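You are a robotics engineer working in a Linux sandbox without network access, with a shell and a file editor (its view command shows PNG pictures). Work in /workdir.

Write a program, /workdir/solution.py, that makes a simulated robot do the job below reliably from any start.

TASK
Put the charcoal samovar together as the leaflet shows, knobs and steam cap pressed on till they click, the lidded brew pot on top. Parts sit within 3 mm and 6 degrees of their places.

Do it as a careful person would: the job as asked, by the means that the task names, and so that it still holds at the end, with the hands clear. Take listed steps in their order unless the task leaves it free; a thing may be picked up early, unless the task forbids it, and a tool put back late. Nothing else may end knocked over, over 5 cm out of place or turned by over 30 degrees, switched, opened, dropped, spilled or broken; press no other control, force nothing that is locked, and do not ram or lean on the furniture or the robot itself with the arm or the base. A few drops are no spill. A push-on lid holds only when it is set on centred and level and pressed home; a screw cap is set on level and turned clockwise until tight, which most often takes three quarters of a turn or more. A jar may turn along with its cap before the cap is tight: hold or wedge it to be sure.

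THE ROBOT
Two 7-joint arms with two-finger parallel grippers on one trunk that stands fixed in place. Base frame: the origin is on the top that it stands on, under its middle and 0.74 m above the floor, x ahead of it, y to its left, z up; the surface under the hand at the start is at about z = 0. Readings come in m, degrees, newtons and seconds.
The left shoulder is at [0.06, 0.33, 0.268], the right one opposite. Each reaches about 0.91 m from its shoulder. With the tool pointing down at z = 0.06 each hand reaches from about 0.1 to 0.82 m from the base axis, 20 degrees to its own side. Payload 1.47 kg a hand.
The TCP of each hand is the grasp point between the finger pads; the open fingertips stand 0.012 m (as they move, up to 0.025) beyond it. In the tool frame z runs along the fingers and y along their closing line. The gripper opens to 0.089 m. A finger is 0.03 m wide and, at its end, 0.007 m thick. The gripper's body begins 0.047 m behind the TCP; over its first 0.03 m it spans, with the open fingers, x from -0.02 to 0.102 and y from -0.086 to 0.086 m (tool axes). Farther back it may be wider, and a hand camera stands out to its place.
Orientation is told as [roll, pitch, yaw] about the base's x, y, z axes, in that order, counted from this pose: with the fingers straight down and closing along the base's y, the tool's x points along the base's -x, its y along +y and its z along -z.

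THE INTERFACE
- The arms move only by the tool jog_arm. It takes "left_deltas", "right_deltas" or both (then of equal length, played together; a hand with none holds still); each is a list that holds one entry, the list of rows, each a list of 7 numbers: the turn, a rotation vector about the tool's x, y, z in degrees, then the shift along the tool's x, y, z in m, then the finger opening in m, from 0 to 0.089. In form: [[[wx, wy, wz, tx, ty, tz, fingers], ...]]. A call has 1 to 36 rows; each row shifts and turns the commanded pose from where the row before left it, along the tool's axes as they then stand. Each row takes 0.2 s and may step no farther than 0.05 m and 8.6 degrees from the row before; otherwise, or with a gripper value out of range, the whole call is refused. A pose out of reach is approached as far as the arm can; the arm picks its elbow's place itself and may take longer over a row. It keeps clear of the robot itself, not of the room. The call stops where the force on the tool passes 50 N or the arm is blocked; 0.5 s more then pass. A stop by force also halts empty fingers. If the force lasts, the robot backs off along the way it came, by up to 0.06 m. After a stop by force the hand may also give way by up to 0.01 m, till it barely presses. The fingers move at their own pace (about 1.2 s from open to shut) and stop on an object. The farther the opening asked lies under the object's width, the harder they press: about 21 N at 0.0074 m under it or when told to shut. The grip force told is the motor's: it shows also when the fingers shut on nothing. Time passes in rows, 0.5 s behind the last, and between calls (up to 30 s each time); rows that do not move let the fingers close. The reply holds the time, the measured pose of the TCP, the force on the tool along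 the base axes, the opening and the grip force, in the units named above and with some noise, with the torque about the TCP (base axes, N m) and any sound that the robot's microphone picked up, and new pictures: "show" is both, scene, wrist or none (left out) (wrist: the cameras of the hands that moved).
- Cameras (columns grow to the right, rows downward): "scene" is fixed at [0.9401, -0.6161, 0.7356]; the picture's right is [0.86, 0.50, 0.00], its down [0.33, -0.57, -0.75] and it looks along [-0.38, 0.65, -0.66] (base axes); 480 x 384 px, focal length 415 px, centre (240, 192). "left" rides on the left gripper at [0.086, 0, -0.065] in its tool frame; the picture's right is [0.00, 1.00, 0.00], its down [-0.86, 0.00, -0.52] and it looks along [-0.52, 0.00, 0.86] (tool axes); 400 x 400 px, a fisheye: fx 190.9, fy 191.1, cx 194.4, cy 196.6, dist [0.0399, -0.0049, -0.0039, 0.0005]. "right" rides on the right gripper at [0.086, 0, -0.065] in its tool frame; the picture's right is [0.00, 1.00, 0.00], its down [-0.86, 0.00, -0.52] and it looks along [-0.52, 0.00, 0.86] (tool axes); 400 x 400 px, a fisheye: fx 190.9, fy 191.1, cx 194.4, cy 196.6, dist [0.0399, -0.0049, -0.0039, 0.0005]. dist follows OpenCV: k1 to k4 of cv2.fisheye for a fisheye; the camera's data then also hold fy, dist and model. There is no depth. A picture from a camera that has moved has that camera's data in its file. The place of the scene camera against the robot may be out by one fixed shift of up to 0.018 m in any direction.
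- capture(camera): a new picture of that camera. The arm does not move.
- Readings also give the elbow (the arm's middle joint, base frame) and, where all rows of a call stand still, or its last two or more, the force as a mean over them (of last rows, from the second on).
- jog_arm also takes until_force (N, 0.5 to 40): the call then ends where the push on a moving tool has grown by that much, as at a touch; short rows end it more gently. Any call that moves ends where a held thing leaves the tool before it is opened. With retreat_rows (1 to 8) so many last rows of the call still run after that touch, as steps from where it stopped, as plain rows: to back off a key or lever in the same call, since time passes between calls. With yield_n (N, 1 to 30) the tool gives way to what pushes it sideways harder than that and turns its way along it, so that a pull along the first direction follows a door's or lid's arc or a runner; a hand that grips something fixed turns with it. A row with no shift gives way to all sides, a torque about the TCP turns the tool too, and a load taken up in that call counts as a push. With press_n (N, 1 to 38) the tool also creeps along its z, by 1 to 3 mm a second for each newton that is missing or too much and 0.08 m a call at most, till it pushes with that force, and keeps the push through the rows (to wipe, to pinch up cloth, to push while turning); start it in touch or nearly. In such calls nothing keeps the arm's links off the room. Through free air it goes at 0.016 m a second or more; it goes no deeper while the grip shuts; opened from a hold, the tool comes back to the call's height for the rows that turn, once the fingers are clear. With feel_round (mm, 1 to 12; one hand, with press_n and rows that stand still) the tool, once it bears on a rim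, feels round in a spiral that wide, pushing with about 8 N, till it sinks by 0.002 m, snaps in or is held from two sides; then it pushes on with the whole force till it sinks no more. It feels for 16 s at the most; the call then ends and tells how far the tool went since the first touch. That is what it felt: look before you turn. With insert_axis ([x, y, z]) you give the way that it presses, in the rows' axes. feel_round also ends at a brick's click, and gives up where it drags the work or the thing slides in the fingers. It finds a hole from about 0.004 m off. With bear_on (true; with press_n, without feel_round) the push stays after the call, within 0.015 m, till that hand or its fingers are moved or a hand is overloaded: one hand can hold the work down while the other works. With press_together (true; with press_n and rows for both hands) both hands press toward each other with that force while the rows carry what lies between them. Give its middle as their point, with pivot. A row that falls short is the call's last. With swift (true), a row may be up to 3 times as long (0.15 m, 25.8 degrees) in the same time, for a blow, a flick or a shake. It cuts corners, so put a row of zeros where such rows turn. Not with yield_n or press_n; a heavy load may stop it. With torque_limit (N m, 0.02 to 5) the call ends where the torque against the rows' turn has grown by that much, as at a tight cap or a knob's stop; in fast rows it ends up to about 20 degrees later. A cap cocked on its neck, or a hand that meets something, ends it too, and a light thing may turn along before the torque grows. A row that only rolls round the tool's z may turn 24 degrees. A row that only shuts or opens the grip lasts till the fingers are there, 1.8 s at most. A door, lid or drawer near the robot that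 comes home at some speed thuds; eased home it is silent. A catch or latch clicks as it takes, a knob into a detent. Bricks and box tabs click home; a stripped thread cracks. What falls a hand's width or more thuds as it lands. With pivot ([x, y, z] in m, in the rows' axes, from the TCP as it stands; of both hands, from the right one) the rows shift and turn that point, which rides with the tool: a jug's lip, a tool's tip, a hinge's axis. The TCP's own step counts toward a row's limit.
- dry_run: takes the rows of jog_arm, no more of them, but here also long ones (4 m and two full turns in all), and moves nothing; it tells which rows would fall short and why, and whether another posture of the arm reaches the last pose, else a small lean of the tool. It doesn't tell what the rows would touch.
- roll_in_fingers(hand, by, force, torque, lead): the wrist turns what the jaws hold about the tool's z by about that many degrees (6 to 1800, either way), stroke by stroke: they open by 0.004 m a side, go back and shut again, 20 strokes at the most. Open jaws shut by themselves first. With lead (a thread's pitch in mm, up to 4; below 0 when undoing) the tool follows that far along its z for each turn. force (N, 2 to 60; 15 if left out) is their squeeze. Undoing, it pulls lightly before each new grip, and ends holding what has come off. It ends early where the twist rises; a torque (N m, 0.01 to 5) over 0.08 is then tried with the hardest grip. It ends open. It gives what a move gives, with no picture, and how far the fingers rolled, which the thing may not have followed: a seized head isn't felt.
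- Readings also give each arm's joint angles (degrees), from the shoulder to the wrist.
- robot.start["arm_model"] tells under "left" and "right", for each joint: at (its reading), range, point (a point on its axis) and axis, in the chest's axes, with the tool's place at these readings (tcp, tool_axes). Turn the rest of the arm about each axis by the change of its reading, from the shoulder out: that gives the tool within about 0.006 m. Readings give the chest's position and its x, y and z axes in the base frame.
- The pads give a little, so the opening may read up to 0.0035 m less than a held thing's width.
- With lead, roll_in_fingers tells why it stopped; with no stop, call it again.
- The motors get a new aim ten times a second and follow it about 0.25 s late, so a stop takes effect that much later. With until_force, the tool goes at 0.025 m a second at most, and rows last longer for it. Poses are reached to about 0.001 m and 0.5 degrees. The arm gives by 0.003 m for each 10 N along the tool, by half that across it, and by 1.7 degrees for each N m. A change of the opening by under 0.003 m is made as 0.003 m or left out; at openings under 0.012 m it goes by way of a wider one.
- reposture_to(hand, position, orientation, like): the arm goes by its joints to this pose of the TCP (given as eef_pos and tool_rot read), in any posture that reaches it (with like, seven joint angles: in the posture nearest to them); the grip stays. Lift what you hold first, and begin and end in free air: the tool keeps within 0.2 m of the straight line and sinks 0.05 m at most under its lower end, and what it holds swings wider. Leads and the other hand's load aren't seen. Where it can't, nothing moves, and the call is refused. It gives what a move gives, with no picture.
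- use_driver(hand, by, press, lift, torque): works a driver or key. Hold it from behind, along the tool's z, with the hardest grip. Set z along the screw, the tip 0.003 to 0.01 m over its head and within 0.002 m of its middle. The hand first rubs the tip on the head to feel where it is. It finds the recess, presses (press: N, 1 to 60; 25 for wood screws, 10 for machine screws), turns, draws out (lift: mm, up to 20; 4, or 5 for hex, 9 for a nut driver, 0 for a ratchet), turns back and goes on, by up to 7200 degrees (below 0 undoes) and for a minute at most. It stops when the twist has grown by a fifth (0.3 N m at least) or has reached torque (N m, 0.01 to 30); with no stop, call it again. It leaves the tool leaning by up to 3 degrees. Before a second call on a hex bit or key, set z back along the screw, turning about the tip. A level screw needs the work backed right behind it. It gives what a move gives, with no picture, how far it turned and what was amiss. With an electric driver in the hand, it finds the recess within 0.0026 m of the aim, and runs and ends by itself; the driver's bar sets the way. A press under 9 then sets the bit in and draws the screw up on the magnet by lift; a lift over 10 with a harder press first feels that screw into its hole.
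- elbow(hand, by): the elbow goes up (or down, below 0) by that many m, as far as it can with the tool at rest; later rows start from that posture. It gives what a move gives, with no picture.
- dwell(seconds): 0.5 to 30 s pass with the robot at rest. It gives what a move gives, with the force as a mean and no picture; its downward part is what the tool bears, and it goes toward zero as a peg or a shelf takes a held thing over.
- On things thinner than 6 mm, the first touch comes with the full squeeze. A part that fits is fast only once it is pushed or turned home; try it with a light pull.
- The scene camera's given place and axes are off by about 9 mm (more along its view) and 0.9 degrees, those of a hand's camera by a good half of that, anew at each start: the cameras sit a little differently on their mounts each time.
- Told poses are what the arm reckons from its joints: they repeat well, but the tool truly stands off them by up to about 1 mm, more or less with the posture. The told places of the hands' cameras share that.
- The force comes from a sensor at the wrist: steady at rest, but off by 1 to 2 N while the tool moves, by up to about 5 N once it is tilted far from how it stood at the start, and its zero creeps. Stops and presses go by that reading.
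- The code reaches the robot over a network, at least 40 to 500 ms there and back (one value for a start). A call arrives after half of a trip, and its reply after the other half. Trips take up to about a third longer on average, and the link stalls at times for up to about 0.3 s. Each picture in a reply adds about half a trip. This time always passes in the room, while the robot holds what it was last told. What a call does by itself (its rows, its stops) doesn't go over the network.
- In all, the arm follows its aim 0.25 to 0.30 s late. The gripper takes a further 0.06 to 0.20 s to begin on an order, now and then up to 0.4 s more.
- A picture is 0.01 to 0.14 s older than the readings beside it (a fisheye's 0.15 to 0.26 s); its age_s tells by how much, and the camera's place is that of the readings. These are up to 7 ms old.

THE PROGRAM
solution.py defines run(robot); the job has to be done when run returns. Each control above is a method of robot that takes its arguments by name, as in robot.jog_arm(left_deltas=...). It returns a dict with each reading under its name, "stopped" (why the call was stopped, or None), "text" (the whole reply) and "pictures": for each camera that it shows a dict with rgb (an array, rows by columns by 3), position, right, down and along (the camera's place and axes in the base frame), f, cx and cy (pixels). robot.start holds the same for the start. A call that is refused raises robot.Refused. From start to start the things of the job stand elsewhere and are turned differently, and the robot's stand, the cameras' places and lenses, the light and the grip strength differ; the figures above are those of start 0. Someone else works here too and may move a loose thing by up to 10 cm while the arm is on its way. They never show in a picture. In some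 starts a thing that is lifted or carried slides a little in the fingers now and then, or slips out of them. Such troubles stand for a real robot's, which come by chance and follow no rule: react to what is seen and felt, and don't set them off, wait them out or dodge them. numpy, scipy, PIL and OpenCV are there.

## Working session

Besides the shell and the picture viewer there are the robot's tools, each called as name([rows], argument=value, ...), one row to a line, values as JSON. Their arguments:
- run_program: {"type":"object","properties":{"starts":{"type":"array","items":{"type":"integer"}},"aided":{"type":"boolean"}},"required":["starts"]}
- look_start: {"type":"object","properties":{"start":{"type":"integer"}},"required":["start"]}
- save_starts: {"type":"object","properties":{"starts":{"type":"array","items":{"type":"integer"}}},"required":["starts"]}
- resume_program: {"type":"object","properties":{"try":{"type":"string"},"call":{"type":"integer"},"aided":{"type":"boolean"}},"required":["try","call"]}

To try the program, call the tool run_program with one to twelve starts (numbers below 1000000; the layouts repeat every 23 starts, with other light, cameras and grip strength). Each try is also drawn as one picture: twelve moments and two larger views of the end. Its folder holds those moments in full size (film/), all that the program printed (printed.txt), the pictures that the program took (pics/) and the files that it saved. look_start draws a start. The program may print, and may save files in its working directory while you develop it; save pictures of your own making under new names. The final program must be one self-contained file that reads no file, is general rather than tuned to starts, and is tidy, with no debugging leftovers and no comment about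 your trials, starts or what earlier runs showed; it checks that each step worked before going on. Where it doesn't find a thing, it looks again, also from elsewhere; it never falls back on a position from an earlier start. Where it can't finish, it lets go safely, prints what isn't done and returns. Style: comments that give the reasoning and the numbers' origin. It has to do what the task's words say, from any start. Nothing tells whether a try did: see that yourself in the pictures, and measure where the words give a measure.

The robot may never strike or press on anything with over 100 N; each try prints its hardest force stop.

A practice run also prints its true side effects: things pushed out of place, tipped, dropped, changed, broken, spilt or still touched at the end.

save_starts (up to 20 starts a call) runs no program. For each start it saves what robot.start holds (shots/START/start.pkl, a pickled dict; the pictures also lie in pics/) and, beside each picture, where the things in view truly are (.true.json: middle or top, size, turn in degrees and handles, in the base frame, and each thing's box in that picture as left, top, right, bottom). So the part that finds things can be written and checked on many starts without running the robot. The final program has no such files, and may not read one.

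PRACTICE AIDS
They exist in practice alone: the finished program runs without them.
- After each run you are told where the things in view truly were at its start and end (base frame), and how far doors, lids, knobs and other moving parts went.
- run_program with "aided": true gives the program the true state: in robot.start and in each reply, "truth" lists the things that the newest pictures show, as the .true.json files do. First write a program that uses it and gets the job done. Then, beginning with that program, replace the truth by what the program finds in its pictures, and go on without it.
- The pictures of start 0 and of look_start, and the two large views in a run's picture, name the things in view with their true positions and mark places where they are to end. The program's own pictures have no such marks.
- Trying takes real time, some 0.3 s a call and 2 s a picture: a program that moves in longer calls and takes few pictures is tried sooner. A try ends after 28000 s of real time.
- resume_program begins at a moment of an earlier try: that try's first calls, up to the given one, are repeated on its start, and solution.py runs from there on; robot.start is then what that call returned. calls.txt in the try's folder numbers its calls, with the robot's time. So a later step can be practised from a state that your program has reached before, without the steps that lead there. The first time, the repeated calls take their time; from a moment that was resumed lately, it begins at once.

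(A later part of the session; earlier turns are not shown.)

```bash
cd /workdir; cat src/40_sight.py; cat tmp/rl.py; cat tmp/harness.py
```

```text
# ---------------------------------------------------------------- pictures

# Where things may lie: the part of the table top between the robot's feet and the far edge, x and y in m.
FAR_EDGE = 0.73
FIELD = np.array([(0.25, -0.58), (FAR_EDGE + 0.05, 0.52)])

# Colour clusters, measured on sample pictures under many lights. A colour is log R, log R/G and log G/B, less the
# same for the table's wood in that picture, which takes out the exposure and the colour cast.
# Each row: material, share, mean, and the lower triangle of the Cholesky factor of the scatter.
CLUSTERS = [
    (WOOD, 0.89, (0.03, -0.01, -0.01), (0.103, -0.025, 0.029, -0.010, 0.041, 0.041)),
    (WOOD, 0.11, (-0.34, 0.05, 0.03), (0.173, -0.014, 0.038, -0.019, 0.042, 0.043)),
    (FLOOR, 1.00, (-0.10, 0.17, 0.25), (0.099, -0.026, 0.030, -0.021, 0.028, 0.043)),
    (BRASS, 0.37, (-0.03, 0.06, 0.34), (0.220, -0.099, 0.057, -0.132, 0.146, 0.156)),
    (BRASS, 0.35, (-0.35, 0.26, 0.78), (0.136, -0.024, 0.092, -0.076, 0.174, 0.157)),
    (BRASS, 0.18, (-0.54, 0.29, 0.78), (0.199, -0.031, 0.098, -0.030, 0.190, 0.207)),
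    (BRASS, 0.09, (-0.87, 0.50, 1.03), (0.251, -0.065, 0.104, 0.281, -0.071, 0.184)),
    (BLACK, 0.49, (-1.11, -0.10, -0.20), (0.600, -0.032, 0.047, -0.046, 0.021, 0.053)),
    (BLACK, 0.33, (-1.19, 0.09, 0.03), (0.637, -0.047, 0.082, 0.006, 0.139, 0.113)),
    (BLACK, 0.18, (-2.02, 0.48, 0.03), (0.498, 0.125, 0.245, 0.327, -0.185, 0.122)),
    (BROWN, 0.73, (-0.56, 0.30, 0.17), (0.248, -0.108, 0.085, -0.116, 0.076, 0.103)),
    (BROWN, 0.27, (-1.00, 0.42, 0.40), (0.241, -0.078, 0.107, -0.015, 0.125, 0.194)),
    (COPPER, 0.32, (-0.23, 0.36, 0.29), (0.217, -0.175, 0.138, -0.198, 0.144, 0.075)),
    (COPPER, 0.68, (-0.27, 0.67, 0.73), (0.108, -0.019, 0.051, -0.027, 0.083, 0.075)),
    (WHITE, 0.78, (0.16, -0.16, -0.29), (0.116, -0.021, 0.032, -0.023, 0.031, 0.033)),
    (WHITE, 0.22, (-0.29, -0.04, -0.15), (0.260, -0.035, 0.062, -0.041, 0.089, 0.051)),
    (BLUE, 1.00, (-0.78, -0.13, -0.45), (0.482, 0.031, 0.137, 0.150, 0.155, 0.077)),
    (TIN, 1.00, (-1.53, -0.08, -0.11), (0.491, -0.018, 0.069, -0.019, 0.059, 0.087))]


def tones(rgb):
    """The 8 keeps the grain of dark pixels from swamping their colour."""
    red, green, blue = np.moveaxis(np.log(rgb + np.float32(8)), -1, 0)
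    return np.stack([red, red - green, green - blue], -1)


def likelihoods(colours):
    """The density of each colour under each material; the small constant stands for glints and reflections."""
    density = np.full((FLOOR + 1, len(colours)), 0.003, np.float32)
    for material, share, mean, (a, b, c, d, e, f) in CLUSTERS:
        z = (colours - np.float32(mean)) @ np.linalg.inv([(a, 0, 0), (b, c, 0), (d, e, f)]).T.astype(np.float32)
        density[material] += share / (15.7 * a * c * f) * np.exp(-0.5 * np.minimum((z * z).sum(1), 60))
    return density


def sample(image, pixels):
    """Bilinear values of an image at pixel positions of any array shape."""
    flat = pixels.reshape(-1, 2).astype(np.float32)
    grid = np.resize(flat, (len(flat) // 1024 + 1, 1024, 2)) if len(flat) else np.zeros((1, 1, 2), np.float32)
    values = cv2.remap(image, grid, None, cv2.INTER_LINEAR, borderMode=cv2.BORDER_REPLICATE)
    return values.reshape(-1, *image.shape[2:])[:len(flat)].reshape(pixels.shape[:-1] + image.shape[2:])


def lattice(low, high, step):
    """The points of a plane grid, as an array of rows by columns by (first, second coordinate)."""
    return np.stack(np.meshgrid(*(np.arange(a, b, step) for a, b in zip(low, high))), -1)


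def at_height(points, z):
    return np.concatenate([points[..., :2], np.full((*points.shape[:-1], 1), z)], -1)


class Camera:
    """How a hand camera truly sits, against where it is told to be."""

    def __init__(self):
        self.mount = Pose()


class View:
    """One picture of a hand camera, with the pose and the opening of that hand."""

    def __init__(self, picture, camera, tool, width):
        self.camera, self.tool, self.hand = camera, tool, hand_at(round(width, 4))
        u, _, vt = np.linalg.svd(np.column_stack([picture[k] for k in ('right', 'down', 'along')]))
        self.told = Pose(picture['position'], u @ vt)
        self.rgb = picture['rgb']
        self.image = self.rgb.astype(np.float32)
        self.size = np.array(self.rgb.shape[1::-1])
        self.focal = np.array([picture['f'], picture['fy']], np.float32)
        self.centre = np.array([picture['cx'], picture['cy']], np.float32)
        self.dist = [float(k) for k in picture['dist']]

    @property
    def pose(self):
        return self.told @ self.camera.mount

    def stretch(self, theta):
        k, t = self.dist, theta * theta
        return 1 + t * (k[0] + t * (k[1] + t * (k[2] + t * k[3])))

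    def pixels_of(self, local):
        """Where points given in the camera's own axes appear."""
        r = np.sqrt(local[..., 0] ** 2 + local[..., 1] ** 2) + 1e-9
        theta = np.minimum(np.arctan2(r, local[..., 2]), 1.6)
        return local[..., :2] * (theta * self.stretch(theta) / r)[..., None] * self.focal + self.centre

    def project(self, points):
        return self.pixels_of(self.pose.inv(points))

    def rays(self, pixels):
        m = (pixels - self.centre) / self.focal
        theta = r = np.maximum(np.linalg.norm(m, axis=-1, keepdims=True), 1e-12)
        for _ in range(4):
            theta = r / self.stretch(theta)
        return np.concatenate([m * np.sin(theta) / r, np.cos(theta)], -1) @ self.pose.R.T

    def shows(self, pixels):
        """The lens lights a circle of some 210 px; its rim is dim and smeared."""
        inside = (pixels > 3).all(-1) & (pixels < self.size - 4).all(-1)
        return inside & (np.linalg.norm(pixels - self.centre, axis=-1) < 200)

    def hand_depth(self, rays):
        return self.hand.cast(self.tool.inv(self.pose.p), rays @ self.tool.R)

    def depth(self, rays, things):
        """How far each ray goes before the hand or one of the things stops it."""
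        return np.min([self.hand_depth(rays)] + [thing.cast(self.pose.p, rays)[0] for thing in things], 0)

    @cached_property
    def wood(self):
        """The colour of the table: the median over the pixels that look at it, of those that could be wood."""
        pixels = lattice((0, 0), self.size, 5).reshape(-1, 2)
        rays = self.rays(pixels)
        spots = self.pose.p[:2] + rays[:, :2] * self.pose.p[2] / np.maximum(-rays[:, 2:], 0.01)
        colours = tones(sample(self.image, pixels))
        # Under any light the wood has log G/B between 0.2 and 0.5; brass lies above, white and black below.
        good = self.shows(pixels) & (abs(colours[:, 2] - 0.36) < 0.24) & (colours[:, 0] > 4)
        table = good & (spots > (0.1, -0.6)).all(1) & (spots < (FAR_EDGE, 0.5)).all(1)
        return np.median(colours[table if table.sum() > 50 else good if good.any() else slice(None)], 0)


# ---------------------------------------------------------------- finding things by their colours

class Evidence:
    """What the colours in a picture say about a further thing, given those that are known.
    With a centre and a radius, only the part of the picture round that ball is used."""

    def __init__(self, view, things, centre=None, radius=None):
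        self.view, self.pose = view, view.pose
        low, high = np.zeros(2), view.size
        if centre is not None:
            outline = view.project(centre + radius * SIGHTS)
            low, high = np.clip(outline.min(0), 0, high - 2), np.clip(outline.max(0), 2, high)
        self.step = 1 if np.prod(high - low) < 150 ** 2 else 1.6
        self.corner = np.floor(low).astype(np.float32)
        pixels = lattice(self.corner, np.maximum(high, self.corner + 2), self.step)
        self.rows, self.columns = pixels.shape[:2]
        pixels = pixels.reshape(-1, 2)
        self.rays = view.rays(pixels)
        self.density = likelihoods(tones(sample(view.image, pixels)) - view.wood)
        # Where nothing is known, it is mostly wood, beyond the table the floor, and now and then anything else.
        spots = self.pose.p[0] + self.rays[:, 0] * self.pose.p[2] / np.maximum(-self.rays[:, 2], 0.01)
        self.rival = (0.6 * self.density[WOOD] + np.where(spots > FAR_EDGE - 0.01, 0.4, 0.01) * self.density[FLOOR]
                      + 0.01 * self.density.sum(0) + 0.004)
        self.depth = np.where(view.shows(pixels), view.hand_depth(self.rays), 0)
        self.depth[np.isfinite(self.depth)] = 0
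        for thing in things:
            self.explain(thing)

    def explain(self, thing):
        """From now on the thing hides what is behind it, and its own colour is no news in front of it."""
        distance, material = thing.cast(self.pose.p, self.rays)
        hit = np.flatnonzero(distance < self.depth)
        self.depth[hit] = distance[hit] + 0.002
        if thing.kind is LEAFLET:  # printed in all colours
            self.rival[hit] = self.density[:, hit].max(0)
        else:
            self.rival[hit] = np.maximum(self.density[material[hit], hit], 0.3 * self.rival[hit])
        self.__dict__.pop('odds', None)

    @cached_property
    def odds(self):
        """From -1, surely not that material, to 1."""
        return (self.density - self.rival) / (self.density + self.rival)

    def read(self, local, materials):
        """The odds at points given in the camera's axes, 0 where they can't be seen, and whether they can."""
        column, row = np.moveaxis((self.view.pixels_of(local) - self.corner) / self.step + 0.5, -1, 0)
        inside = (column >= 0) & (column < self.columns) & (row >= 0) & (row < self.rows)
        index = (row.astype(int) * self.columns + column.astype(int)) * inside
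        seen = inside & (np.einsum('...i,...i', local, local) < self.depth[index] ** 2)
        return self.odds[materials, index] * seen, seen


def likeness(kind, middles, turns, evidence):
    """For each guess of where the thing's middle is and how it is turned: the odds summed over the area that it
    would cover in the pictures, and that area. Both are solid angles."""
    points, materials, shown = kind.dots
    points = (points - kind.middle).astype(np.float32)
    score, area = np.zeros((2, len(middles)))
    for e in evidence:
        sight = np.einsum('nij,ni->nj', turns, e.pose.p - middles)
        weight = shown[(sight @ SIGHTS.T).argmax(1)]
        local = points @ (turns.transpose(0, 2, 1) @ e.pose.R).astype(np.float32)
        odds, seen = e.read(local + e.pose.inv(middles).astype(np.float32)[:, None], materials)
        near = 1 / (sight * sight).sum(1)
        score += (weight * odds).sum(1) * near
        area += (weight * seen).sum(1) * near
    return score, area


def climb(kind, middles, turns, evidence, leeway, ground=None, rounds=9, keep=4):
    """Improve all guesses side by side by a pattern search whose steps shrink from the leeway, dropping the worst
    as it goes. With a ground, each guess is let down onto it. Gives things, the best first."""

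    def moved(steps):
        n, tries = steps.shape[:2]
        R = Rotation.from_rotvec(steps[..., 3:].reshape(-1, 3), degrees=True).as_matrix() @ np.repeat(turns, tries, 0)
        p = (middles[:, None] + steps[..., :3]).reshape(-1, 3)
        if ground:
            points = (kind.dots[0] - kind.middle) @ R.transpose(0, 2, 1) + p[:, None]
            p[:, 2] += (ground(points) - points[..., 2]).max(1)
        return p.reshape(n, tries, 3), R.reshape(n, tries, 3, 3), likeness(kind, p, R, evidence)[0].reshape(n, tries)

    middles, turns, scores = (a[:, 0] for a in moved(np.zeros((len(middles), 1, 6))))
    axes = np.diag(leeway)[(leeway > 0) & ((np.arange(6) != 2) | (ground is None))]
    for k in range(rounds):
        order = np.argsort(-scores)[:max(keep, int(20 * 0.65 ** k))]
        middles, turns, scores = middles[order], turns[order], scores[order]
        steps = axes * 0.78 ** k
        probes = moved(np.tile(np.vstack([steps, -steps]), (len(order), 1, 1)))
        ahead, behind = np.split(probes[2], 2, 1)
        bend = np.maximum(2 * scores[:, None] - ahead - behind, 0.5 * abs(ahead - behind) + 1e-12)
        leap = moved(((0.5 * (ahead - behind) / bend) @ steps)[:, None] * np.array([0.5, 1])[:, None])
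        options = [np.concatenate([a[:, None], b, c], 1) for a, b, c in zip((middles, turns, scores), probes, leap)]
        middles, turns, scores = (a[np.arange(len(order)), options[2].argmax(1)] for a in options)
    return [Thing(kind, Pose(middles[i] - turns[i] @ kind.middle, turns[i])) for i in np.argsort(-scores)]


def match(thing, evidence):
    """The thing's summed odds, and their mean over what should be seen of it: near 1 if it is there."""
    score, area = likeness(thing.kind, thing.middle[None], thing.pose.R[None], evidence)
    return score[0], score[0] / (area[0] + 1e-4)


# ---------------------------------------------------------------- fitting things by their edges

def outline(thing, view, others):
    """The thing's edges that show in the view: points, pixels, directions along and across, and weights."""
    shape, pose, eye = thing.kind.shape, thing.pose, view.pose.p
    points, tangents, valid = shape.edges(pose.inv(eye))
    points, tangents = pose(points[valid]), tangents[valid] @ pose.R.T
    pixels = view.project(points)
    run = (view.project(points + 0.1 * shape.spacing * tangents) - pixels) * 10
    length, distance = np.linalg.norm(run, axis=1), np.linalg.norm(points - eye, axis=1)
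    keep = view.shows(pixels) & (length > 0.2)
    keep[keep] = thing.cast(eye, unit(points[keep] - eye))[0] > distance[keep] - 0.0003
    points, pixels, along, length, distance = points[keep], pixels[keep], unit(run[keep]), length[keep], distance[keep]
    across = along[:, ::-1] * (1, -1)
    sides = [view.rays(pixels + s * across) for s in (-1.5, 1.5)]
    keep = np.minimum(*(view.depth(rays, others) for rays in sides)) > distance - 0.001
    # An edge between two materials is sure to show; one within a material only by the shading.
    border = np.not_equal(*(thing.cast(eye, rays)[1] for rays in sides))
    weights = np.minimum(length, 1.5) / 1.5 * np.where(border, 1, 0.25)
    return points[keep], pixels[keep], along[keep], across[keep], weights[keep]


def find_edges(view, pixels, along, across, reach):
    """The offset (px) of the nearby colour step across each model edge, and how clear it is, from 0 to 1."""
    offsets = np.arange(-reach - 1.25, reach + 1.3, 0.5)
    line = pixels[:, None] + offsets[:, None] * across[:, None]
    profile = sum(sample(view.image, line + k * along[:, None]) for k in (-1, 0, 1)) / 3
    step = np.linalg.norm(profile[:, 3:] - profile[:, :-3], axis=2)
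    offsets = offsets[2:-3] + 0.25
    before, here, after = step[:, :-2], step[:, 1:-1], step[:, 2:]
    peaks = here * (here >= before) * (here > after)
    best = np.arange(len(step)), (peaks * np.exp(-0.85 * (offsets / reach) ** 2)).argmax(1)
    fine = 0.25 * (before - after)[best] / np.minimum((before - 2 * here + after)[best], -1e-6)
    # Grain gives steps of up to some 10 grey levels; 35 is a plain edge.
    return offsets[best[1]] + np.clip(fine, -0.25, 0.25), np.minimum(peaks[best] / 35, 1) * (peaks[best] > 10)


def support(thing, views, others):
    """The share of the thing's edges that lie on edges in the pictures, and how much edge (px) was in view."""
    found = total = 0.0
    for view in views:
        _, pixels, along, across, weights = outline(thing, view, others)
        offsets, clarity = find_edges(view, pixels, along, across, 2)
        found += (weights * clarity * np.exp(-0.5 * (offsets / 0.7) ** 2)).sum()
        total += weights.sum()
    return found / (total + 1), 1.5 * total


def fit(thing, views, others, leeway, reaches=(4, 3, 2, 1.5), axes=np.eye(3), pivot=None, calibrate=False):
    """The thing moved so that its edges lie on those in the pictures. leeway tells how far it may well be off,
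    along (m) and about (degrees) the axes, which run through its middle or a pivot in its own frame.
    With calibrate, the mounts of the cameras are corrected as well."""
    thing, pivot = Thing(thing.kind, thing.pose), thing.kind.middle if pivot is None else pivot
    cameras = list(dict.fromkeys(view.camera for view in views)) if calibrate else []
    # The mounts are said to be off by about 5 mm and half a degree.
    prior = np.maximum(np.concatenate([leeway] + [[0.006] * 3 + [0.8] * 3] * len(cameras)), 1e-7)
    gone = np.zeros(len(prior))
    for reach in reaches:
        slopes, errors, weights = [], [], []
        for view in views:
            points, pixels, along, across, weight = outline(thing, view, others)
            offsets, clarity = find_edges(view, pixels, along, across, reach)
            pull = np.column_stack([((view.project(points + 1e-5 * way) - pixels) * across).sum(1) / 1e-5
                                    for way in (X, Y, Z)])
            slope = [pull @ axes, np.radians(np.cross(points - thing.pose(pivot), pull)) @ axes]
            for camera in cameras:
                own = -view.told.R * (camera is view.camera)
                slope += [pull @ own, np.radians(np.cross(points - view.pose.p, pull)) @ own]
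            slopes.append(np.hstack(slope) * prior)
            errors.append(offsets)
            weights.append(weight * clarity ** 2)
        slope, error, weight = np.vstack(slopes), np.concatenate(errors), np.concatenate(weights)
        scale, step = max(0.5, reach / 3), np.zeros(len(prior))
        for _ in range(6):
            # Geman-McClure weights drop the wrong edges; neighbours err together, so four count as one.
            w = weight / (1 + ((error - slope @ step) / scale) ** 2) ** 2 / (4 * scale ** 2)
            step = np.linalg.solve((slope.T * w) @ slope + np.eye(len(prior)), (slope.T * w) @ error - gone)
        gone += step
        step = (step * prior).reshape(-1, 6)
        thing.pose = thing.pose.nudged((step[0].reshape(2, 3) @ axes.T).ravel(), pivot)
        for camera, change in zip(cameras, step[1:]):
            camera.mount = camera.mount.nudged(change)
    return thing
"""a logged run: views, scene at a checkpoint"""
from dd import *
import sol
KINDS={k.name:k for k in (*KIND.values(),FIXTURES)}
class Run:
    def __init__(s,run):
        s.dir=glob.glob(f'/workdir/runs/{run}*')[0]; s.L=pickle.load(open(s.dir+'/log.pkl','rb')); s.M=pickle.load(open(s.dir+'/marks.pkl','rb'))
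        import re; m=re.findall(r"^_RESUME = \(.*, (\d+)\)",open(s.dir+'/solution.py').read(),re.M)
        if m: s.L=[s.L[0]]*int(m[-1])+s.L
    def reading(s,n):
        while isinstance(s.L[n][2],str) or s.L[n][0]=='capture': n-=1
        return s.L[n][2]
    def job(s,n):
        """state at the last checkpoint before call n, readings of call n"""
        class R: start=s.L[0][2]
        j=Job(R); m=s.M[max(k for k in s.M if k<=n)] if any(k<=n for k in s.M) else s.M[min(s.M)]; sc=j.scene; un=lambda d:Thing(KINDS[d[0]],Pose(*d[1:]))
        sc.samovar,sc.leaflet,sc.fixtures,*sc.boards=map(un,m['fixed']); sc.loose=list(map(un,m['loose'])); sc.set_placed(list(map(un,m['placed'])))
        for a,(p,Rm,o) in zip(j.arms,m['arms']): a.camera.mount,a.opening=Pose(p,Rm),o
        j.link.reading=s.reading(n); s.j=j; return j
    def view(s,n):
        h=s.L[n][1]['camera']; p=dict(s.L[n][2]['pictures'][h]); p['rgb']=cv2.imdecode(p['rgb'],1); l=s.reading(n)
        return View(p,next(a for a in s.j.arms if a.name==h).camera,tool_of(l,h),l[h+'_grip_width'])
    def views(s,n,count):
        return [s.view(k) for k in [k for k in range(n+1) if s.L[k][0]=='capture'][-count:]]
    def truth(s,n,kind):
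        return [u for u in s.L[n][2].get('truth',[]) if KIND.get(u['name']) is kind]
def whole(v,things,n=600):
    im=cv2.resize(v.rgb,(n,n),interpolation=cv2.INTER_CUBIC)
    for t in things: dots(im,(outline(t,v,[o for o in things if o is not t])[1]+.5)*n/400-.5)
    return im


# ================================================================ development harness (not part of the final program)
import pickle as _pickle, time as _time, traceback as _tb
np.set_printoptions(precision=1, suppress=True, linewidth=200)
_KIND = {'ring lid': LID, 'samovar crown': CROWN, 'brew pot lid': POT_LID, 'little brew pot': POT, 'wooden grip': GRIP,
         'copper flue': FLUE, 'steam cap': CAP, 'black lid knob': KNOB, 'tap key': KEY, 'charcoal samovar': SAMOVAR,
         'samovar leaflet': LEAFLET, 'polishing board': BOARD, 'drying board': BOARD}


_real = {}
_RESUME = None
_DROP = None   # step -> how far before the seat the part is let fall, to practise the recovery
_UNTIL = 99
_MAXTRIES = 99
_ALL = list(STEPS)
_tries = Counter()


class _Spy:
    def __init__(s, robot):
        s.r, s.Refused, s.log, s.truth, s.n, s.pics = robot, robot.Refused, [], [], 0, 0
        s.start = robot.start
        s.log.append(('start', {}, s.slim(robot.start)))
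        s.t = 0

    def slim(s, r):
        r = dict(r)
        if r.get('pictures'):
            r['pictures'] = {k: {**p, 'rgb': cv2.imencode('.png', p['rgb'])[1]} for k, p in r['pictures'].items()}
        return r

    def __getattr__(s, name):
        def call(**a):
            s.n += 1
            t0 = _time.time()
            try:
                r = getattr(s.r, name)(**a)
                _real.setdefault(name, np.zeros(3))[:] += 1, _time.time() - t0, (r.get('t') or s.t) - s.t
            except s.Refused as e:
                s.log.append((name, a, str(e)))
                raise
            s.log.append((name, a, s.slim(r)))
            s.t = r.get('t') or s.t
            if name == 'capture':
                s.truth = r.get('truth') or []
                s.pics += 1
            if r.get('heard'):
                _say('HEARD', r['heard'])
            return r
        return call


_lines, _print = [], print


def _say(*a):
    _lines.append(f'[{_spy.n:4d} {_spy.t:5.0f}s] ' + ' '.join(map(str, a)))


def print(*a):
    _say(*a)
    _print(_lines[-1])


def _vs(thing):
    """belief minus truth"""
    kind = thing.kind
    us = [u for u in _spy.truth if _KIND.get(u['name']) is kind]
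    if not us:
        return 'truth?'
    mid = thing.pose([0, -0.0284, 0.075]) if kind is SAMOVAR else thing.middle
    u = min(us, key=lambda u: np.linalg.norm(u['centre'] - mid))
    txt = f"d{(mid - u['centre']) * 1e3}"
    if kind is GRIP:
        return txt + f" yaw{(bearing(thing.pose.axis) - u['yaw']) % 180 - 90:.1f} tilt {90 - angle(thing.pose.axis, Z):.1f}"
    tl = angle(thing.pose.axis, Z)
    if tl > 0.1 or u['tilt']:
        txt += f" tilt {tl:.1f}/{u['tilt']}"
    if kind.period:
        txt += f" yaw{(bearing(thing.pose.R[:, 0]) - u['yaw'] + kind.period / 2) % kind.period - kind.period / 2:.1f}"
    return txt


def _wrap(owner, name, after):
    get = (lambda: globals()[name]) if owner is None else (lambda: getattr(owner, name))
    f = get()
    static = owner is not None and isinstance(owner.__dict__[name], staticmethod)

    def g(*a, **k):
        r = f(*a, **k)
        try:
            after(r, *a, **k)
        except Exception as e:
            print('harness', name, repr(e))
        return r
    if owner is None:
        globals()[name] = g
    else:
        setattr(owner, name, staticmethod(g) if static else g)


_lean = lambda R: round(angle(R[:, 2], -Z))
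_last = {}
_wrap(Job, 'bears_out', lambda r, s, v, o: _last.update(b=[np.round(support(t, v, h), 2).tolist() for t, h in ((s, o), (Thing(FITTINGS, s.pose), o + [s]))]))
_wrap(Job, 'calibrate', lambda r, j, arm: _say('calibrated', arm.name, arm.camera.mount.p * 1e3, turn_of(arm.camera.mount.R), _last['b'], _vs(j.scene.samovar)))
_wrap(Job, 'take_bearings', lambda r, j: [_say('  ', t.kind.name, t.middle * 1e3, 'tilt', round(angle(t.pose.axis, Z)), 'yaw', round(bearing(t.pose.R[:, 0]))) for t in j.scene.things()])
_wrap(None, 'examine', lambda r, g, v, o, gr: _say('examine', g.kind.name, r[0].middle * 1e3, 'merit %.2f' % r[1], _vs(r[0])))
_wrap(Job, 'seek', lambda r, j, *a: _say('SOUGHT', r.kind.name, r.middle * 1e3))
_wrap(Job, 'refind_samovar', lambda r, j: _say('REFOUND', j.scene.samovar.pose.p * 1e3, _last['b'], _vs(j.scene.samovar)))
_wrap(Job, 'choose', lambda r, j, *a: _say('NO PLAN') if not r[1] else _say('plan', r[0].kind.name, 'ASIDE tilt %d' % angle(r[1].placing.pose.axis, Z) if r[2] else 'seat', r[1].arm.name, 'cost %.1f' % r[1].cost, 'lean', _lean((r[0].pose @ r[1].grasp.pose).R), _lean((r[1].placing.pose @ r[1].grasp.pose).R), 'w', r[1].grasp.width * 1e3, 'open', round(r[1].opening * 1e3), round(r[1].placing.opening * 1e3), 'gcost %.2f' % r[1].grasp.cost))
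_wrap(None, 'plan_shove', lambda r, s, a, p: _say('SHOVE', p.kind.name, r[0].name, 'lean', _lean(r[1].R), r[2] * 1e3))
_wrap(Job, 'take', lambda r, j, p, pl: _say('  taken', 'w %.1f' % (pl.arm.width * 1e3), 'grip', pl.arm.read('gripper_force'), 'hover', _vs(p)))
_wrap(None, 'find_load', lambda r, h, v, o, l: _say('  load' if l else '  rest', 'share %.2f' % r[1], 'moved', (r[0].middle - h.middle) @ v.tool.R * 1e3, turn_of(r[0].pose.R @ h.pose.R.T) @ v.tool.R, _vs(r[0])))
_wrap(Job, 'track_samovar', lambda r, j, v, o: _say('  track', r, _last['b'], _vs(j.scene.samovar)))
_wrap(Arm, 'move', lambda r, a, g, step=0.03, touch=None: r and _say('    touch', touch, 'short by', (a.pose.p - g.p) * 1e3, 'F', a.read('ft_force')))
_wrap(Job, 'sits', lambda r, j, p, s: difference(p, j.seat_of(s))[0] < 0.02 and _say('  sits', r, j.scene.samovar.pose.R.T @ (p.middle - j.seat_of(s)(p.kind.middle)) * 1e3, 'deg %.1f' % difference(p, j.seat_of(s))[1], _vs(p)))
_wrap(Job, 'advance', lambda r, j, s: s in j.done and _say('DONE', s.kind.name, 'cpu %.0f' % _time.process_time()))
_wrap(Job, 'check_over', lambda r, j: _say('CHECKED'))
_wrap(Job, 'review', lambda r, j: [_say('   REVIEW', t.kind.name, t.middle * 1e3, 'tilt', round(angle(t.pose.axis, Z))) for t in j.scene.loose])
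_wrap(Job, 'put_aside', lambda r, j, a, d: _say('  put aside', j.scene.loose[-1].middle * 1e3, 'tilt', round(angle(j.scene.loose[-1].pose.axis, Z))))
_wrap(Arm, 'press_down', lambda r, a, f: [_say('     press', np.array(x[a.name + '_eef_pos']) * 1e3, np.array(x[a.name + '_ft_force']), x['stopped'] or '') for x in (l[2] for l in _spy.log[_last['p']:])])
_wrap(Arm, 'move', lambda r, *a, **k: _last.update(p=len(_spy.log) - 1))
_KINDS = {k.name: k for k in (*_KIND.values(), FIXTURES)}
_pack = lambda t: (t.kind.name, t.pose.p, t.pose.R)
_unpack = lambda d: Thing(_KINDS[d[0]], Pose(*d[1:]))
_marks = {}
_advance, _bearings = Job.advance, Job.take_bearings


def _adv(j, step):
    s = j.scene
    _marks[_spy.n] = dict(fixed=[_pack(t) for t in (s.samovar, s.leaflet, s.fixtures, *s.boards)], loose=[_pack(t) for t in s.loose], placed=[_pack(t) for t in s.placed],
                          arms=[(a.camera.mount.p, a.camera.mount.R, a.opening) for a in j.arms], surveys=j.surveys, done=[_ALL.index(d) for d in j.done], shaken=j.shaken)
    _say('-- step', _ALL.index(step), step.kind.name)
    _tries[step] += 1
    if _ALL.index(step) > _UNTIL or _tries[step] > _MAXTRIES:
        raise RuntimeError('enough')
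    if _DROP is not None and _tries[step] > 12:
        _say('SKIPPED', step.kind.name, [(u['centre'], u['tilt']) for u in _spy.truth if _KIND.get(u['name']) is step.kind])
        if step.kind in (FLUE, LID, CROWN, POT):
            raise RuntimeError('enough')
        STEPS.remove(step)
        j.doubts = 0
        return
    return _advance(j, step)


def _restore(j):
    m, s = _pickle.load(open(_RESUME[0], 'rb'))[_RESUME[1]], j.scene
    s.samovar, s.leaflet, s.fixtures, *s.boards = map(_unpack, m['fixed'])
    s.loose = list(map(_unpack, m['loose']))
    s.set_placed(list(map(_unpack, m['placed'])))
    j.done, j.shaken = {_ALL[k]: p for k, p in zip(m.get('done', range(11)), s.placed)}, m.get('shaken', False)
    j.surveys, _spy.n = m['surveys'], _RESUME[1]
    for a, (p, R, o) in zip(j.arms, m['arms']):
        a.camera.mount, a.opening = Pose(p, R), o


_line_up = Job.line_up


def _lu(j, arm, step):
    if _DROP and (back := _DROP.pop(_ALL.index(step), None)) is not None:
        dest = onto(j.scene, arm.load, j.seat_of(step))
        tool, _ = j.aim(arm, dest)
        j.travel(arm, tool.shifted(Z * dest.rise + back * unit(at_height(arm.pose.p - tool.p, 0))))
        arm.set_opening(min(arm.width + 0.012, WIDE))
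        arm.link.call('dwell', seconds=1.5)
        arm.set_opening(0)
        arm.look()
        _say('DROPPED', step.kind.name, 'from', j.scene.samovar.pose.inv(arm.held.middle) * 1e3, 'to',
             [(j.scene.samovar.pose.inv(u['centre']) * 1e3, u['tilt']) for u in _spy.truth if _KIND.get(u['name']) is step.kind])
        raise Trouble('dropped for practice')
    return _line_up(j, arm, step)


Job.line_up = _lu
Job.advance = _adv
Job.take_bearings = lambda j: _restore(j) if _RESUME else _bearings(j)
_run = run


def run(robot):
    global _spy
    _spy = _Spy(robot)
    try:
        _run(_spy)
    except Exception:
        print(_tb.format_exc())
    finally:
        _say('END', _real, 'pictures', _spy.pics, 'cpu %.0f' % _time.process_time())
        if type(robot).__name__ != 'Replay':
            open('say.txt', 'w').write('\n'.join(_lines) + '\n')
            _pickle.dump(_spy.log, open('log.pkl', 'wb'))
            _pickle.dump(_marks, open('marks.pkl', 'wb'))
```

```bash
cd /workdir; grep -n "def find_load" -A32 src/45_find.py; echo ------; grep -n "def find_load" -A25 tmp/src_036/45_find.py; sed -n 215,240p runs/041_start1159/say.txt | cut -c1-180; ls tmp/*.py | tr '\n' ' '
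```

```text
225:def find_load(held, view, others, lifted):
226-    """Where a part sits in the fingers, and the support for that. The pads fix it along the closing line, and till it
227-    is lifted the ground fixes its height. After that it may slide and swing between the pads. One picture tells little
228-    of its distance, and reflections feign a swing of a small, round part; so the farther a fit is from where the part
229-    was, the more clearly better it has to be."""
230-    tool, pivot = view.tool, held.pose.inv(view.tool(Z * 0.015))
231-    line = tool.R[:, 1]
232-    forward = unit(np.cross(line, Z))
233-    axes = np.column_stack([forward, line, np.cross(forward, line)])
234-    spin, large = 3 * (held.kind.period == 360), held.kind.radius > 0.025
235-    if not lifted:
236-        part = fit(held, [view], others, np.array([2 * MM, 0.3 * MM, 0.2 * MM, 0.5, 1, spin]), axes=axes, pivot=pivot)
237-        return part, support(part, [view], others)[0]
238-    # The fits begin at slides (mm along the tool's x and z) across the line of sight, and at swings.
239-    starts = [(0, 0, 0), (2.5, 2.5, 0), (5, 5, 0), (-2.5, -2, 0), (-7, -2, 0)]
240-    starts += product([0], (0, 5), (-9, 9)) if large else []
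241-    leeway = np.array([2 * MM, 0.3 * MM, 2 * MM, 0.5, 4 if large else 2, spin])
242-    fits = [fit(Thing(held.kind, held.pose.nudged(np.r_[tool.R @ (x, 0, z) * MM, twist * line], pivot)), [view], others,
243-                leeway, axes=axes, pivot=pivot) for x, z, twist in starts]
244-    evidence = [Evidence(view, others, held.middle, held.kind.radius + 0.012)]
245-
246-    def worth(part):
247-        share, length = support(part, [view], others)
248-        slide, swung = part.pose(pivot) - held.pose(pivot), turn_of(part.pose.R @ held.pose.R.T)
249-        far = np.linalg.norm(np.r_[slide / MM, swung / 2])
250-        return share + 0.4 * match(part, evidence)[1] - (1.3 * (part is not held) + 0.15 * far) / np.sqrt(length + 1)
251-
252-    part = max([held] + fits, key=worth)
253-    return part, support(part, [view], others)[0]
------
225:def find_load(held, view, others, lifted):
226-    """Where a part sits in the fingers, and the support for that. One picture tells little of its distance, so all
227-    but one way of shifting must be known. The pads fix it along the closing line. Till it is lifted, the ground fixes
228-    its height. After that it can only sink and swing, which is believed if it fits clearly better than staying put.
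229-    The outline of a small, round part hardly shows a swing, and its reflections feign one; so little is allowed."""
230-    tool, pivot = view.tool, held.pose.inv(view.tool(Z * 0.015))
231-    line = tool.R[:, 1]
232-    forward = unit(np.cross(line, Z))
233-    axes = np.column_stack([forward, line, np.cross(forward, line)])
234-    spin = 3 * (held.kind.period == 360)
235-    if not lifted:
236-        part = fit(held, [view], others, np.array([2 * MM, 0.3 * MM, 0.2 * MM, 0.5, 1, spin]), axes=axes, pivot=pivot)
237-        return part, support(part, [view], others)[0]
238-    options = [(held, support(held, [view], others)[0])]
239-    twists, swung = ((0, -9, 9), 4) if held.kind.radius > 0.025 else ((0,), 1.5)
240-    leeway = np.array([0.5 * MM, 0.3 * MM, 2.5 * MM, 0.5, swung, spin])
241-    for sink, twist in product((0, 0.005), twists):
242-        slid = Thing(held.kind, held.pose.nudged(np.r_[-sink * axes[:, 2], twist * line], pivot))
243-        part = fit(slid, [view], others, leeway, axes=axes, pivot=pivot)
244-        share, length = support(part, [view], others)
245-        options.append((part, share - (1.3 + 0.7 * bool(sink or twist)) / np.sqrt(length + 1)))
246-    best = max(options, key=lambda option: option[1])
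247-    return best if best[0].middle[2] < held.middle[2] + MM else options[0]
[ 627  1247s] -- step 10 pot lid
[ 638  1277s] examine pot lid [557.2 263.4  23. ] merit 0.69 d[-0.8  0.4  0. ]
[ 638  1277s] plan pot lid seat left cost 0.3 lean 10 10 w 13.6 open 34 26 gcost 0.00
[ 648  1292s]   rest share 0.60 moved [-0.2 -0.6  0. ] [ 0.3 -0.1 -0. ] d[-0.5  0.7  0. ] tilt 0.3/0
[ 649  1294s]   taken w 14.0 grip 28.2 hover d[ 0.2 -0.2  0. ]
[ 653  1304s]   load share 0.27 moved [0. 0. 0.] [0. 0. 0.] d[ 0.9 -0.2  0.1] tilt 0.1/1
[ 653  1304s]   track True [[0.67, 1613.69], [0.46, 101.75]] d[-0.5  1.5  0. ] yaw0.1
[ 655  1308s]   load share 0.56 moved [ 5.5 -0.   7.2] [-0.  -0.5  0. ] d[-3.6 -0.2 -8.3] tilt 0.8/2
[ 655  1308s]   track True [[0.67, 1545.8], [0.56, 109.69]] d[-0.1  1.6  0. ] yaw0.1
[ 659  1315s]     touch 3 short by [-0.6  0.   6.4] F [ 1.  -0.7  0.7]
[ 666  1328s]   track True [[0.53, 2844.85], [0.56, 175.16]] d[-1.6  2.1  0. ] yaw-0.8
[ 666  1328s]   sits True [ 0.5 -0.1 -0.7] deg 3.1 d[-1.3  0.7 -0.7] tilt 3.1/0
[ 666  1328s] DONE pot lid cpu 177
[ 674  1357s]   track True [[0.49, 1303.33], [0.51, 246.12]] d[1.  0.2 0. ] yaw-0.3
[ 674  1357s]   sits True [-0.3  0.   0.6] deg 0.5 d[-0.2  0.1  0.2] yaw-0.5 tilt 0.5
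[ 682  1379s]   track True [[0.57, 2147.48], [0.51, 189.76]] d[0.1 0.4 0. ] yaw-0.1
[ 682  1379s]   sits True [0.6 1.2 0.3] deg 1.1 d[ 0.1 -1.  -0.1] yaw-0.0 tilt -0.5
[ 690  1406s]   track True [[0.52, 1339.53], [0.41, 238.77]] d[0.5 0.3 0. ] yaw-0.1
[ 690  1406s]   sits True [ 0.3  0.8 -1.1] deg 1.4 d[ 1.4 -0.7 -1. ] tilt 1.1/0 yaw0.9
[ 695  1416s]   track True [[0.66, 2709.65], [0.48, 210.41]] d[ 0.6 -0.   0. ] yaw-0.1
[ 695  1416s]   sits True [ 0.3 -0.7  0.2] deg 0.6 d[ 0.3 -0.8  0.2] tilt 0.6/0
[ 695  1416s] CHECKED
[ 696  1423s] END {'reposture_to': array([144. , 352.8, 477.2]), 'capture': array([158. ,  86.5,   0. ]), 'jog_arm': array([394. , 757.9, 945.6])} pictures 158 cpu 190
tmp/60_plan_028.py tmp/acc.py tmp/aided_assembly.py tmp/bd.py tmp/bd2.py tmp/bd3.py tmp/bd4.py tmp/c1.py tmp/c10.py tmp/c2.py tmp/c3.py tmp/c4.py tmp/c5.py tmp/c6.py tmp/c7.py tmp/c8.py tmp/c9.py tmp/collect.py tmp/d1.py tmp/dd.py tmp/ds.py tmp/e1.py tmp/e2.py tmp/e3.py tmp/e4.py tmp/e5.py tmp/ed.py tmp/end.py tmp/g1.py tmp/h1.py tmp/h2.py tmp/h3.py tmp/h4.py tmp/h5.py tmp/h6.py tmp/harness.py tmp/k1.py tmp/k106.py tmp/k2.py tmp/k3.py tmp/ld1.py tmp/ld2.py tmp/ld3.py tmp/lg.py tmp/list.py tmp/m_parts.py tmp/m_sam.py tmp/mkload.py tmp/mv.py tmp/nf.py tmp/old_sol.py tmp/ortho.py tmp/p1.py tmp/p105.py tmp/p106.py tmp/p106b.py tmp/p112.py tmp/p2.py tmp/pt.py tmp/q040.py tmp/q1.py tmp/q105.py tmp/q105b.py tmp/q105c.py tmp/q105d.py tmp/q106k.py tmp/q2.py tmp/q3.py tmp/q4.py tmp/reach.py tmp/rl.py tmp/rp.py tmp/s1.py tmp/s2.py tmp/s3.py tmp/sams.py tmp/se.py tmp/sheet.py tmp/sheet2.py tmp/sl.py tmp/slides.py tmp/sol_027.py tmp/sol_033.py tmp/sol_036.py tmp/solution_before.py tmp/st.py tmp/t1.py tmp/t2.py tmp/t3.py tmp/t3b.py tmp/t4.py tmp/t5.py tmp/t6.py tmp/t7.py tmp/t8.py tmp/t9.py tmp/te.py tmp/u1.py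 tmp/u2.py tmp/u3.py tmp/u4.py tmp/u5.py tmp/u6.py tmp/u7.py tmp/u8.py tmp/ua.py tmp/ua2.py tmp/ua3.py tmp/ua4.py tmp/ua5.py tmp/v1.py tmp/v10.py tmp/v11.py tmp/v2.py tmp/v3.py tmp/v4.py tmp/v5.py tmp/v6.py tmp/v7.py tmp/v8.py tmp/v9.py tmp/w1.py tmp/w2.py tmp/w3.py tmp/x1.py tmp/x2.py tmp/x3.py tmp/x4.py tmp/y1.py tmp/y2.py tmp/y3.py 
```

```bash
cd /workdir; cat tmp/mkload.py; echo -----; cat tmp/ld3.py; echo ----; cat tmp/ld2.py; ls -la tmp/*.pkl | tail -20
```

```text
"""dataset of in-hand pictures: (run, call of rest picture, kind, load pose, later calls)"""
from rl import *
import re
out=[]
ds=[d.split('/')[-1] for d in sorted(glob.glob('runs/0*')) if os.path.exists(d+'/marks.pkl') and int(d[5:8])>=19]
part_i=int(sys.argv[1])
for run in ds[part_i::2]:
    try: r=Run(run)
    except Exception as e: print(run,e); continue
    if not r.M: continue
    steps={int(m[1]):int(m[2]) for m in re.finditer(r'\[ *(\d+) +\d+s\] -- step (\d+)',open(r.dir+('/say.txt' if os.path.exists(r.dir+'/say.txt') else '/printed.txt')).read())}
    caps=[n for n in range(len(r.L)) if r.L[n][0]=='capture' and n>min(r.M)]
    def holding(n):
        l=r.reading(n); h=r.L[n][1]['camera']; return .004<l[h+'_grip_width']<.07 and l[h+'_gripper_force']>10
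    for i,n in enumerate(caps):
        if i<4 or not holding(n) or holding(caps[i-1]): continue
        later=[]
        for m in caps[i+1:]:
            if not holding(m): break
            later.append(m)
        ks=[k for k in steps if k<=n]
        if not later or not ks: continue
        kind=STEPS[steps[max(ks)]].kind
        j=r.job(n); sc=j.scene; v=r.view(n)
        mine=[p for p in sc.loose if p.kind is kind]
        mine=min(mine,key=lambda p:np.linalg.norm(p.middle-v.tool.p)) if mine else None
        others=sc.things(mine)
        guess=mine if mine and np.linalg.norm(mine.middle-v.tool(Z*.02))<.06 else Thing(kind,Pose(v.tool(Z*.02)-kind.middle))
        try: f,val=examine(guess,[r.view(k) for k in caps[i-4:i-1]],others,sc.ground)
        except Exception as e: print(run,n,e); continue
        if val<.35: continue
        load=v.tool.inv@f.pose
        pinch=min((np.array([0,0,h[0]*MM]) for h in HOLDS[kind]),key=lambda p:abs(load(p)[2]-.018))
        load=load.shifted(-Y*load(pinch)[1])
        held,sh=find_load(Thing(kind,v.tool@load),v,others,False); load=v.tool.inv@held.pose
        out.append((run,n,kind.name,load.p,load.R,later,sh))
        print(run,n,kind.name,round(sh,2),later,flush=True)
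pickle.dump(out,open(f'tmp/loads{part_i}.pkl','wb'))
-----
import pickle,numpy as np,collections,sys
np.set_printoptions(precision=2,suppress=True,linewidth=200)
D=sum((pickle.load(open(f'tmp/ld1_{i}.pkl','rb')) for i in(0,1)),[])
def decide(o,wc,p0,p1,use=None):
    size=np.hypot(np.hypot(o[:,0],o[:,2]),o[:,3]/2)
    s=o[:,4]+wc*o[:,6]-(p0*(size>0)+p1*size)/np.sqrt(o[:,5]+1)
    if use is not None: s[[k for k in range(len(o)) if k not in use]]=-9
    return s.argmax()
for use in (None,[0,1,2,3,4,5,6,7],[0,1,3,5,6,7],[0,1,2,3,4,6,7]):
 for wc in(0,.4):
  for p0,p1 in((.5,.1),(.5,.2),(.5,.3),(1,.1),(1,.2)):
    neg=[];pos=[]
    for run,m,name,d,px,o in D:
        k=decide(o,wc,p0,p1,use); e=o[k,[0,2,3]]-d
        (pos if d.any() else neg).append([*e,np.linalg.norm(o[k,7:9]-px)])
    neg,pos=abs(np.array(neg)),abs(np.array(pos))
    print(use,wc,p0,p1,'neg x>1.5: %d x>3: %d tw>4: %d'%((neg[:,0]>1.5).sum(),(neg[:,0]>3).sum(),(neg[:,2]>4).sum()),'| pos rms',np.sqrt((pos**2).mean(0)),'x>3: %d px>2: %d of %d'%((pos[:,0]>3).sum(),(pos[:,3]>2).sum(),len(pos)))
C=collections.defaultdict(list)
for run,m,name,d,px,o in D:
    k=decide(o,.4,.5,.2); C[name,bool(d.any())].append(o[k,[0,2,3]]-d)
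    if not d.any() and (abs(o[k,0])>1.5 or abs(o[k,3])>4): print(run,m,name,o[0,4:7],o[k])
for k,v in sorted(C.items()): print(k,np.sqrt((np.array(v)**2).mean(0)))
----
import pickle,numpy as np,collections
np.set_printoptions(precision=2,suppress=True,linewidth=200)
D=sum((pickle.load(open(f'tmp/ld1_{i}.pkl','rb')) for i in(0,1)),[])
def decide(o,wc,pen,thr):
    s=o[:,4]+wc*o[:,6]; s=s-pen/np.sqrt(o[:,5]+1)*np.r_[0,np.ones(len(o)-1)]
    k=s.argmax(); return k,np.hypot(o[k,0],o[k,2])>thr or abs(o[k,3])>5
for wc in(0,.25,.5,1):
  for pen in(.5,1,1.5,2):
    C=collections.defaultdict(lambda:np.zeros(4))
    for run,m,name,d,px,o in D:
        k,slid=decide(o,wc,pen,2.2)
        if not d.any(): C[name]+=(slid,1,0,0)
        elif np.linalg.norm(px)>3: C[name]+=(0,0,not slid,1)
    T=sum(C.values())
    print(wc,pen,'FA %d/%d miss %d/%d'%tuple(T),' '.join('%s %d,%d'%(n[-4:],c[0],c[2]) for n,c in C.items()))
print({n:c[[1,3]] for n,c in C.items()})
for run,m,name,d,px,o in D:
    k,slid=decide(o,.4,1,2.2)
    if not d.any() and slid: print('FA',run,m,name,'stay',o[0,4:7],'best',o[k])
for run,m,name,d,px,o in D:
    k,slid=decide(o,.4,1,2.2)
    if d.any() and not slid and np.linalg.norm(px)>3: print('MISS',run,m,name,d,px,'stay',o[0,4:7],'best',k,o[k])
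-rw-r--r-- 1 agent agent 230506385 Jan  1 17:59 tmp/g008b.pkl
-rw-r--r-- 1 agent agent   4320554 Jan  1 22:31 tmp/ims.pkl
-rw-r--r-- 1 agent agent       278 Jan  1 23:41 tmp/key2.pkl
-rw-r--r-- 1 agent agent       278 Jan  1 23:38 tmp/key7.pkl
-rw-r--r-- 1 agent agent    395759 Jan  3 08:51 tmp/ld1_0.pkl
-rw-r--r-- 1 agent agent    476584 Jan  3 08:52 tmp/ld1_1.pkl
-rw-r--r-- 1 agent agent     36252 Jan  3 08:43 tmp/loads0.pkl
-rw-r--r-- 1 agent agent     38360 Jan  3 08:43 tmp/loads1.pkl
-rw-r--r-- 1 agent agent       553 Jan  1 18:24 tmp/m009.pkl
-rw-r--r-- 1 agent agent      3287 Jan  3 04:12 tmp/marks95.pkl
-rw-r--r-- 1 agent agent      2125 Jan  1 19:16 tmp/mounts.pkl
-rw-r--r-- 1 agent agent      2125 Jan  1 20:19 tmp/mounts2.pkl
-rw-r--r-- 1 agent agent      3277 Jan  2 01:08 tmp/noroute10.pkl
-rw-r--r-- 1 agent agent      3275 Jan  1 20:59 tmp/noroute11.pkl
-rw-r--r-- 1 agent agent      2903 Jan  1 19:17 tmp/par.pkl
-rw-r--r-- 1 agent agent       672 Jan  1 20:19 tmp/r010.pkl
-rw-r--r-- 1 agent agent      2830 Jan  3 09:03 tmp/s105.pkl
-rw-r--r-- 1 agent agent      1689 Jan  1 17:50 tmp/sam.pkl
-rw-r--r-- 1 agent agent  69695127 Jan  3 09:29 tmp/ua.pkl
-rw-r--r-- 1 agent agent   7315147 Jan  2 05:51 tmp/upper.pkl
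```

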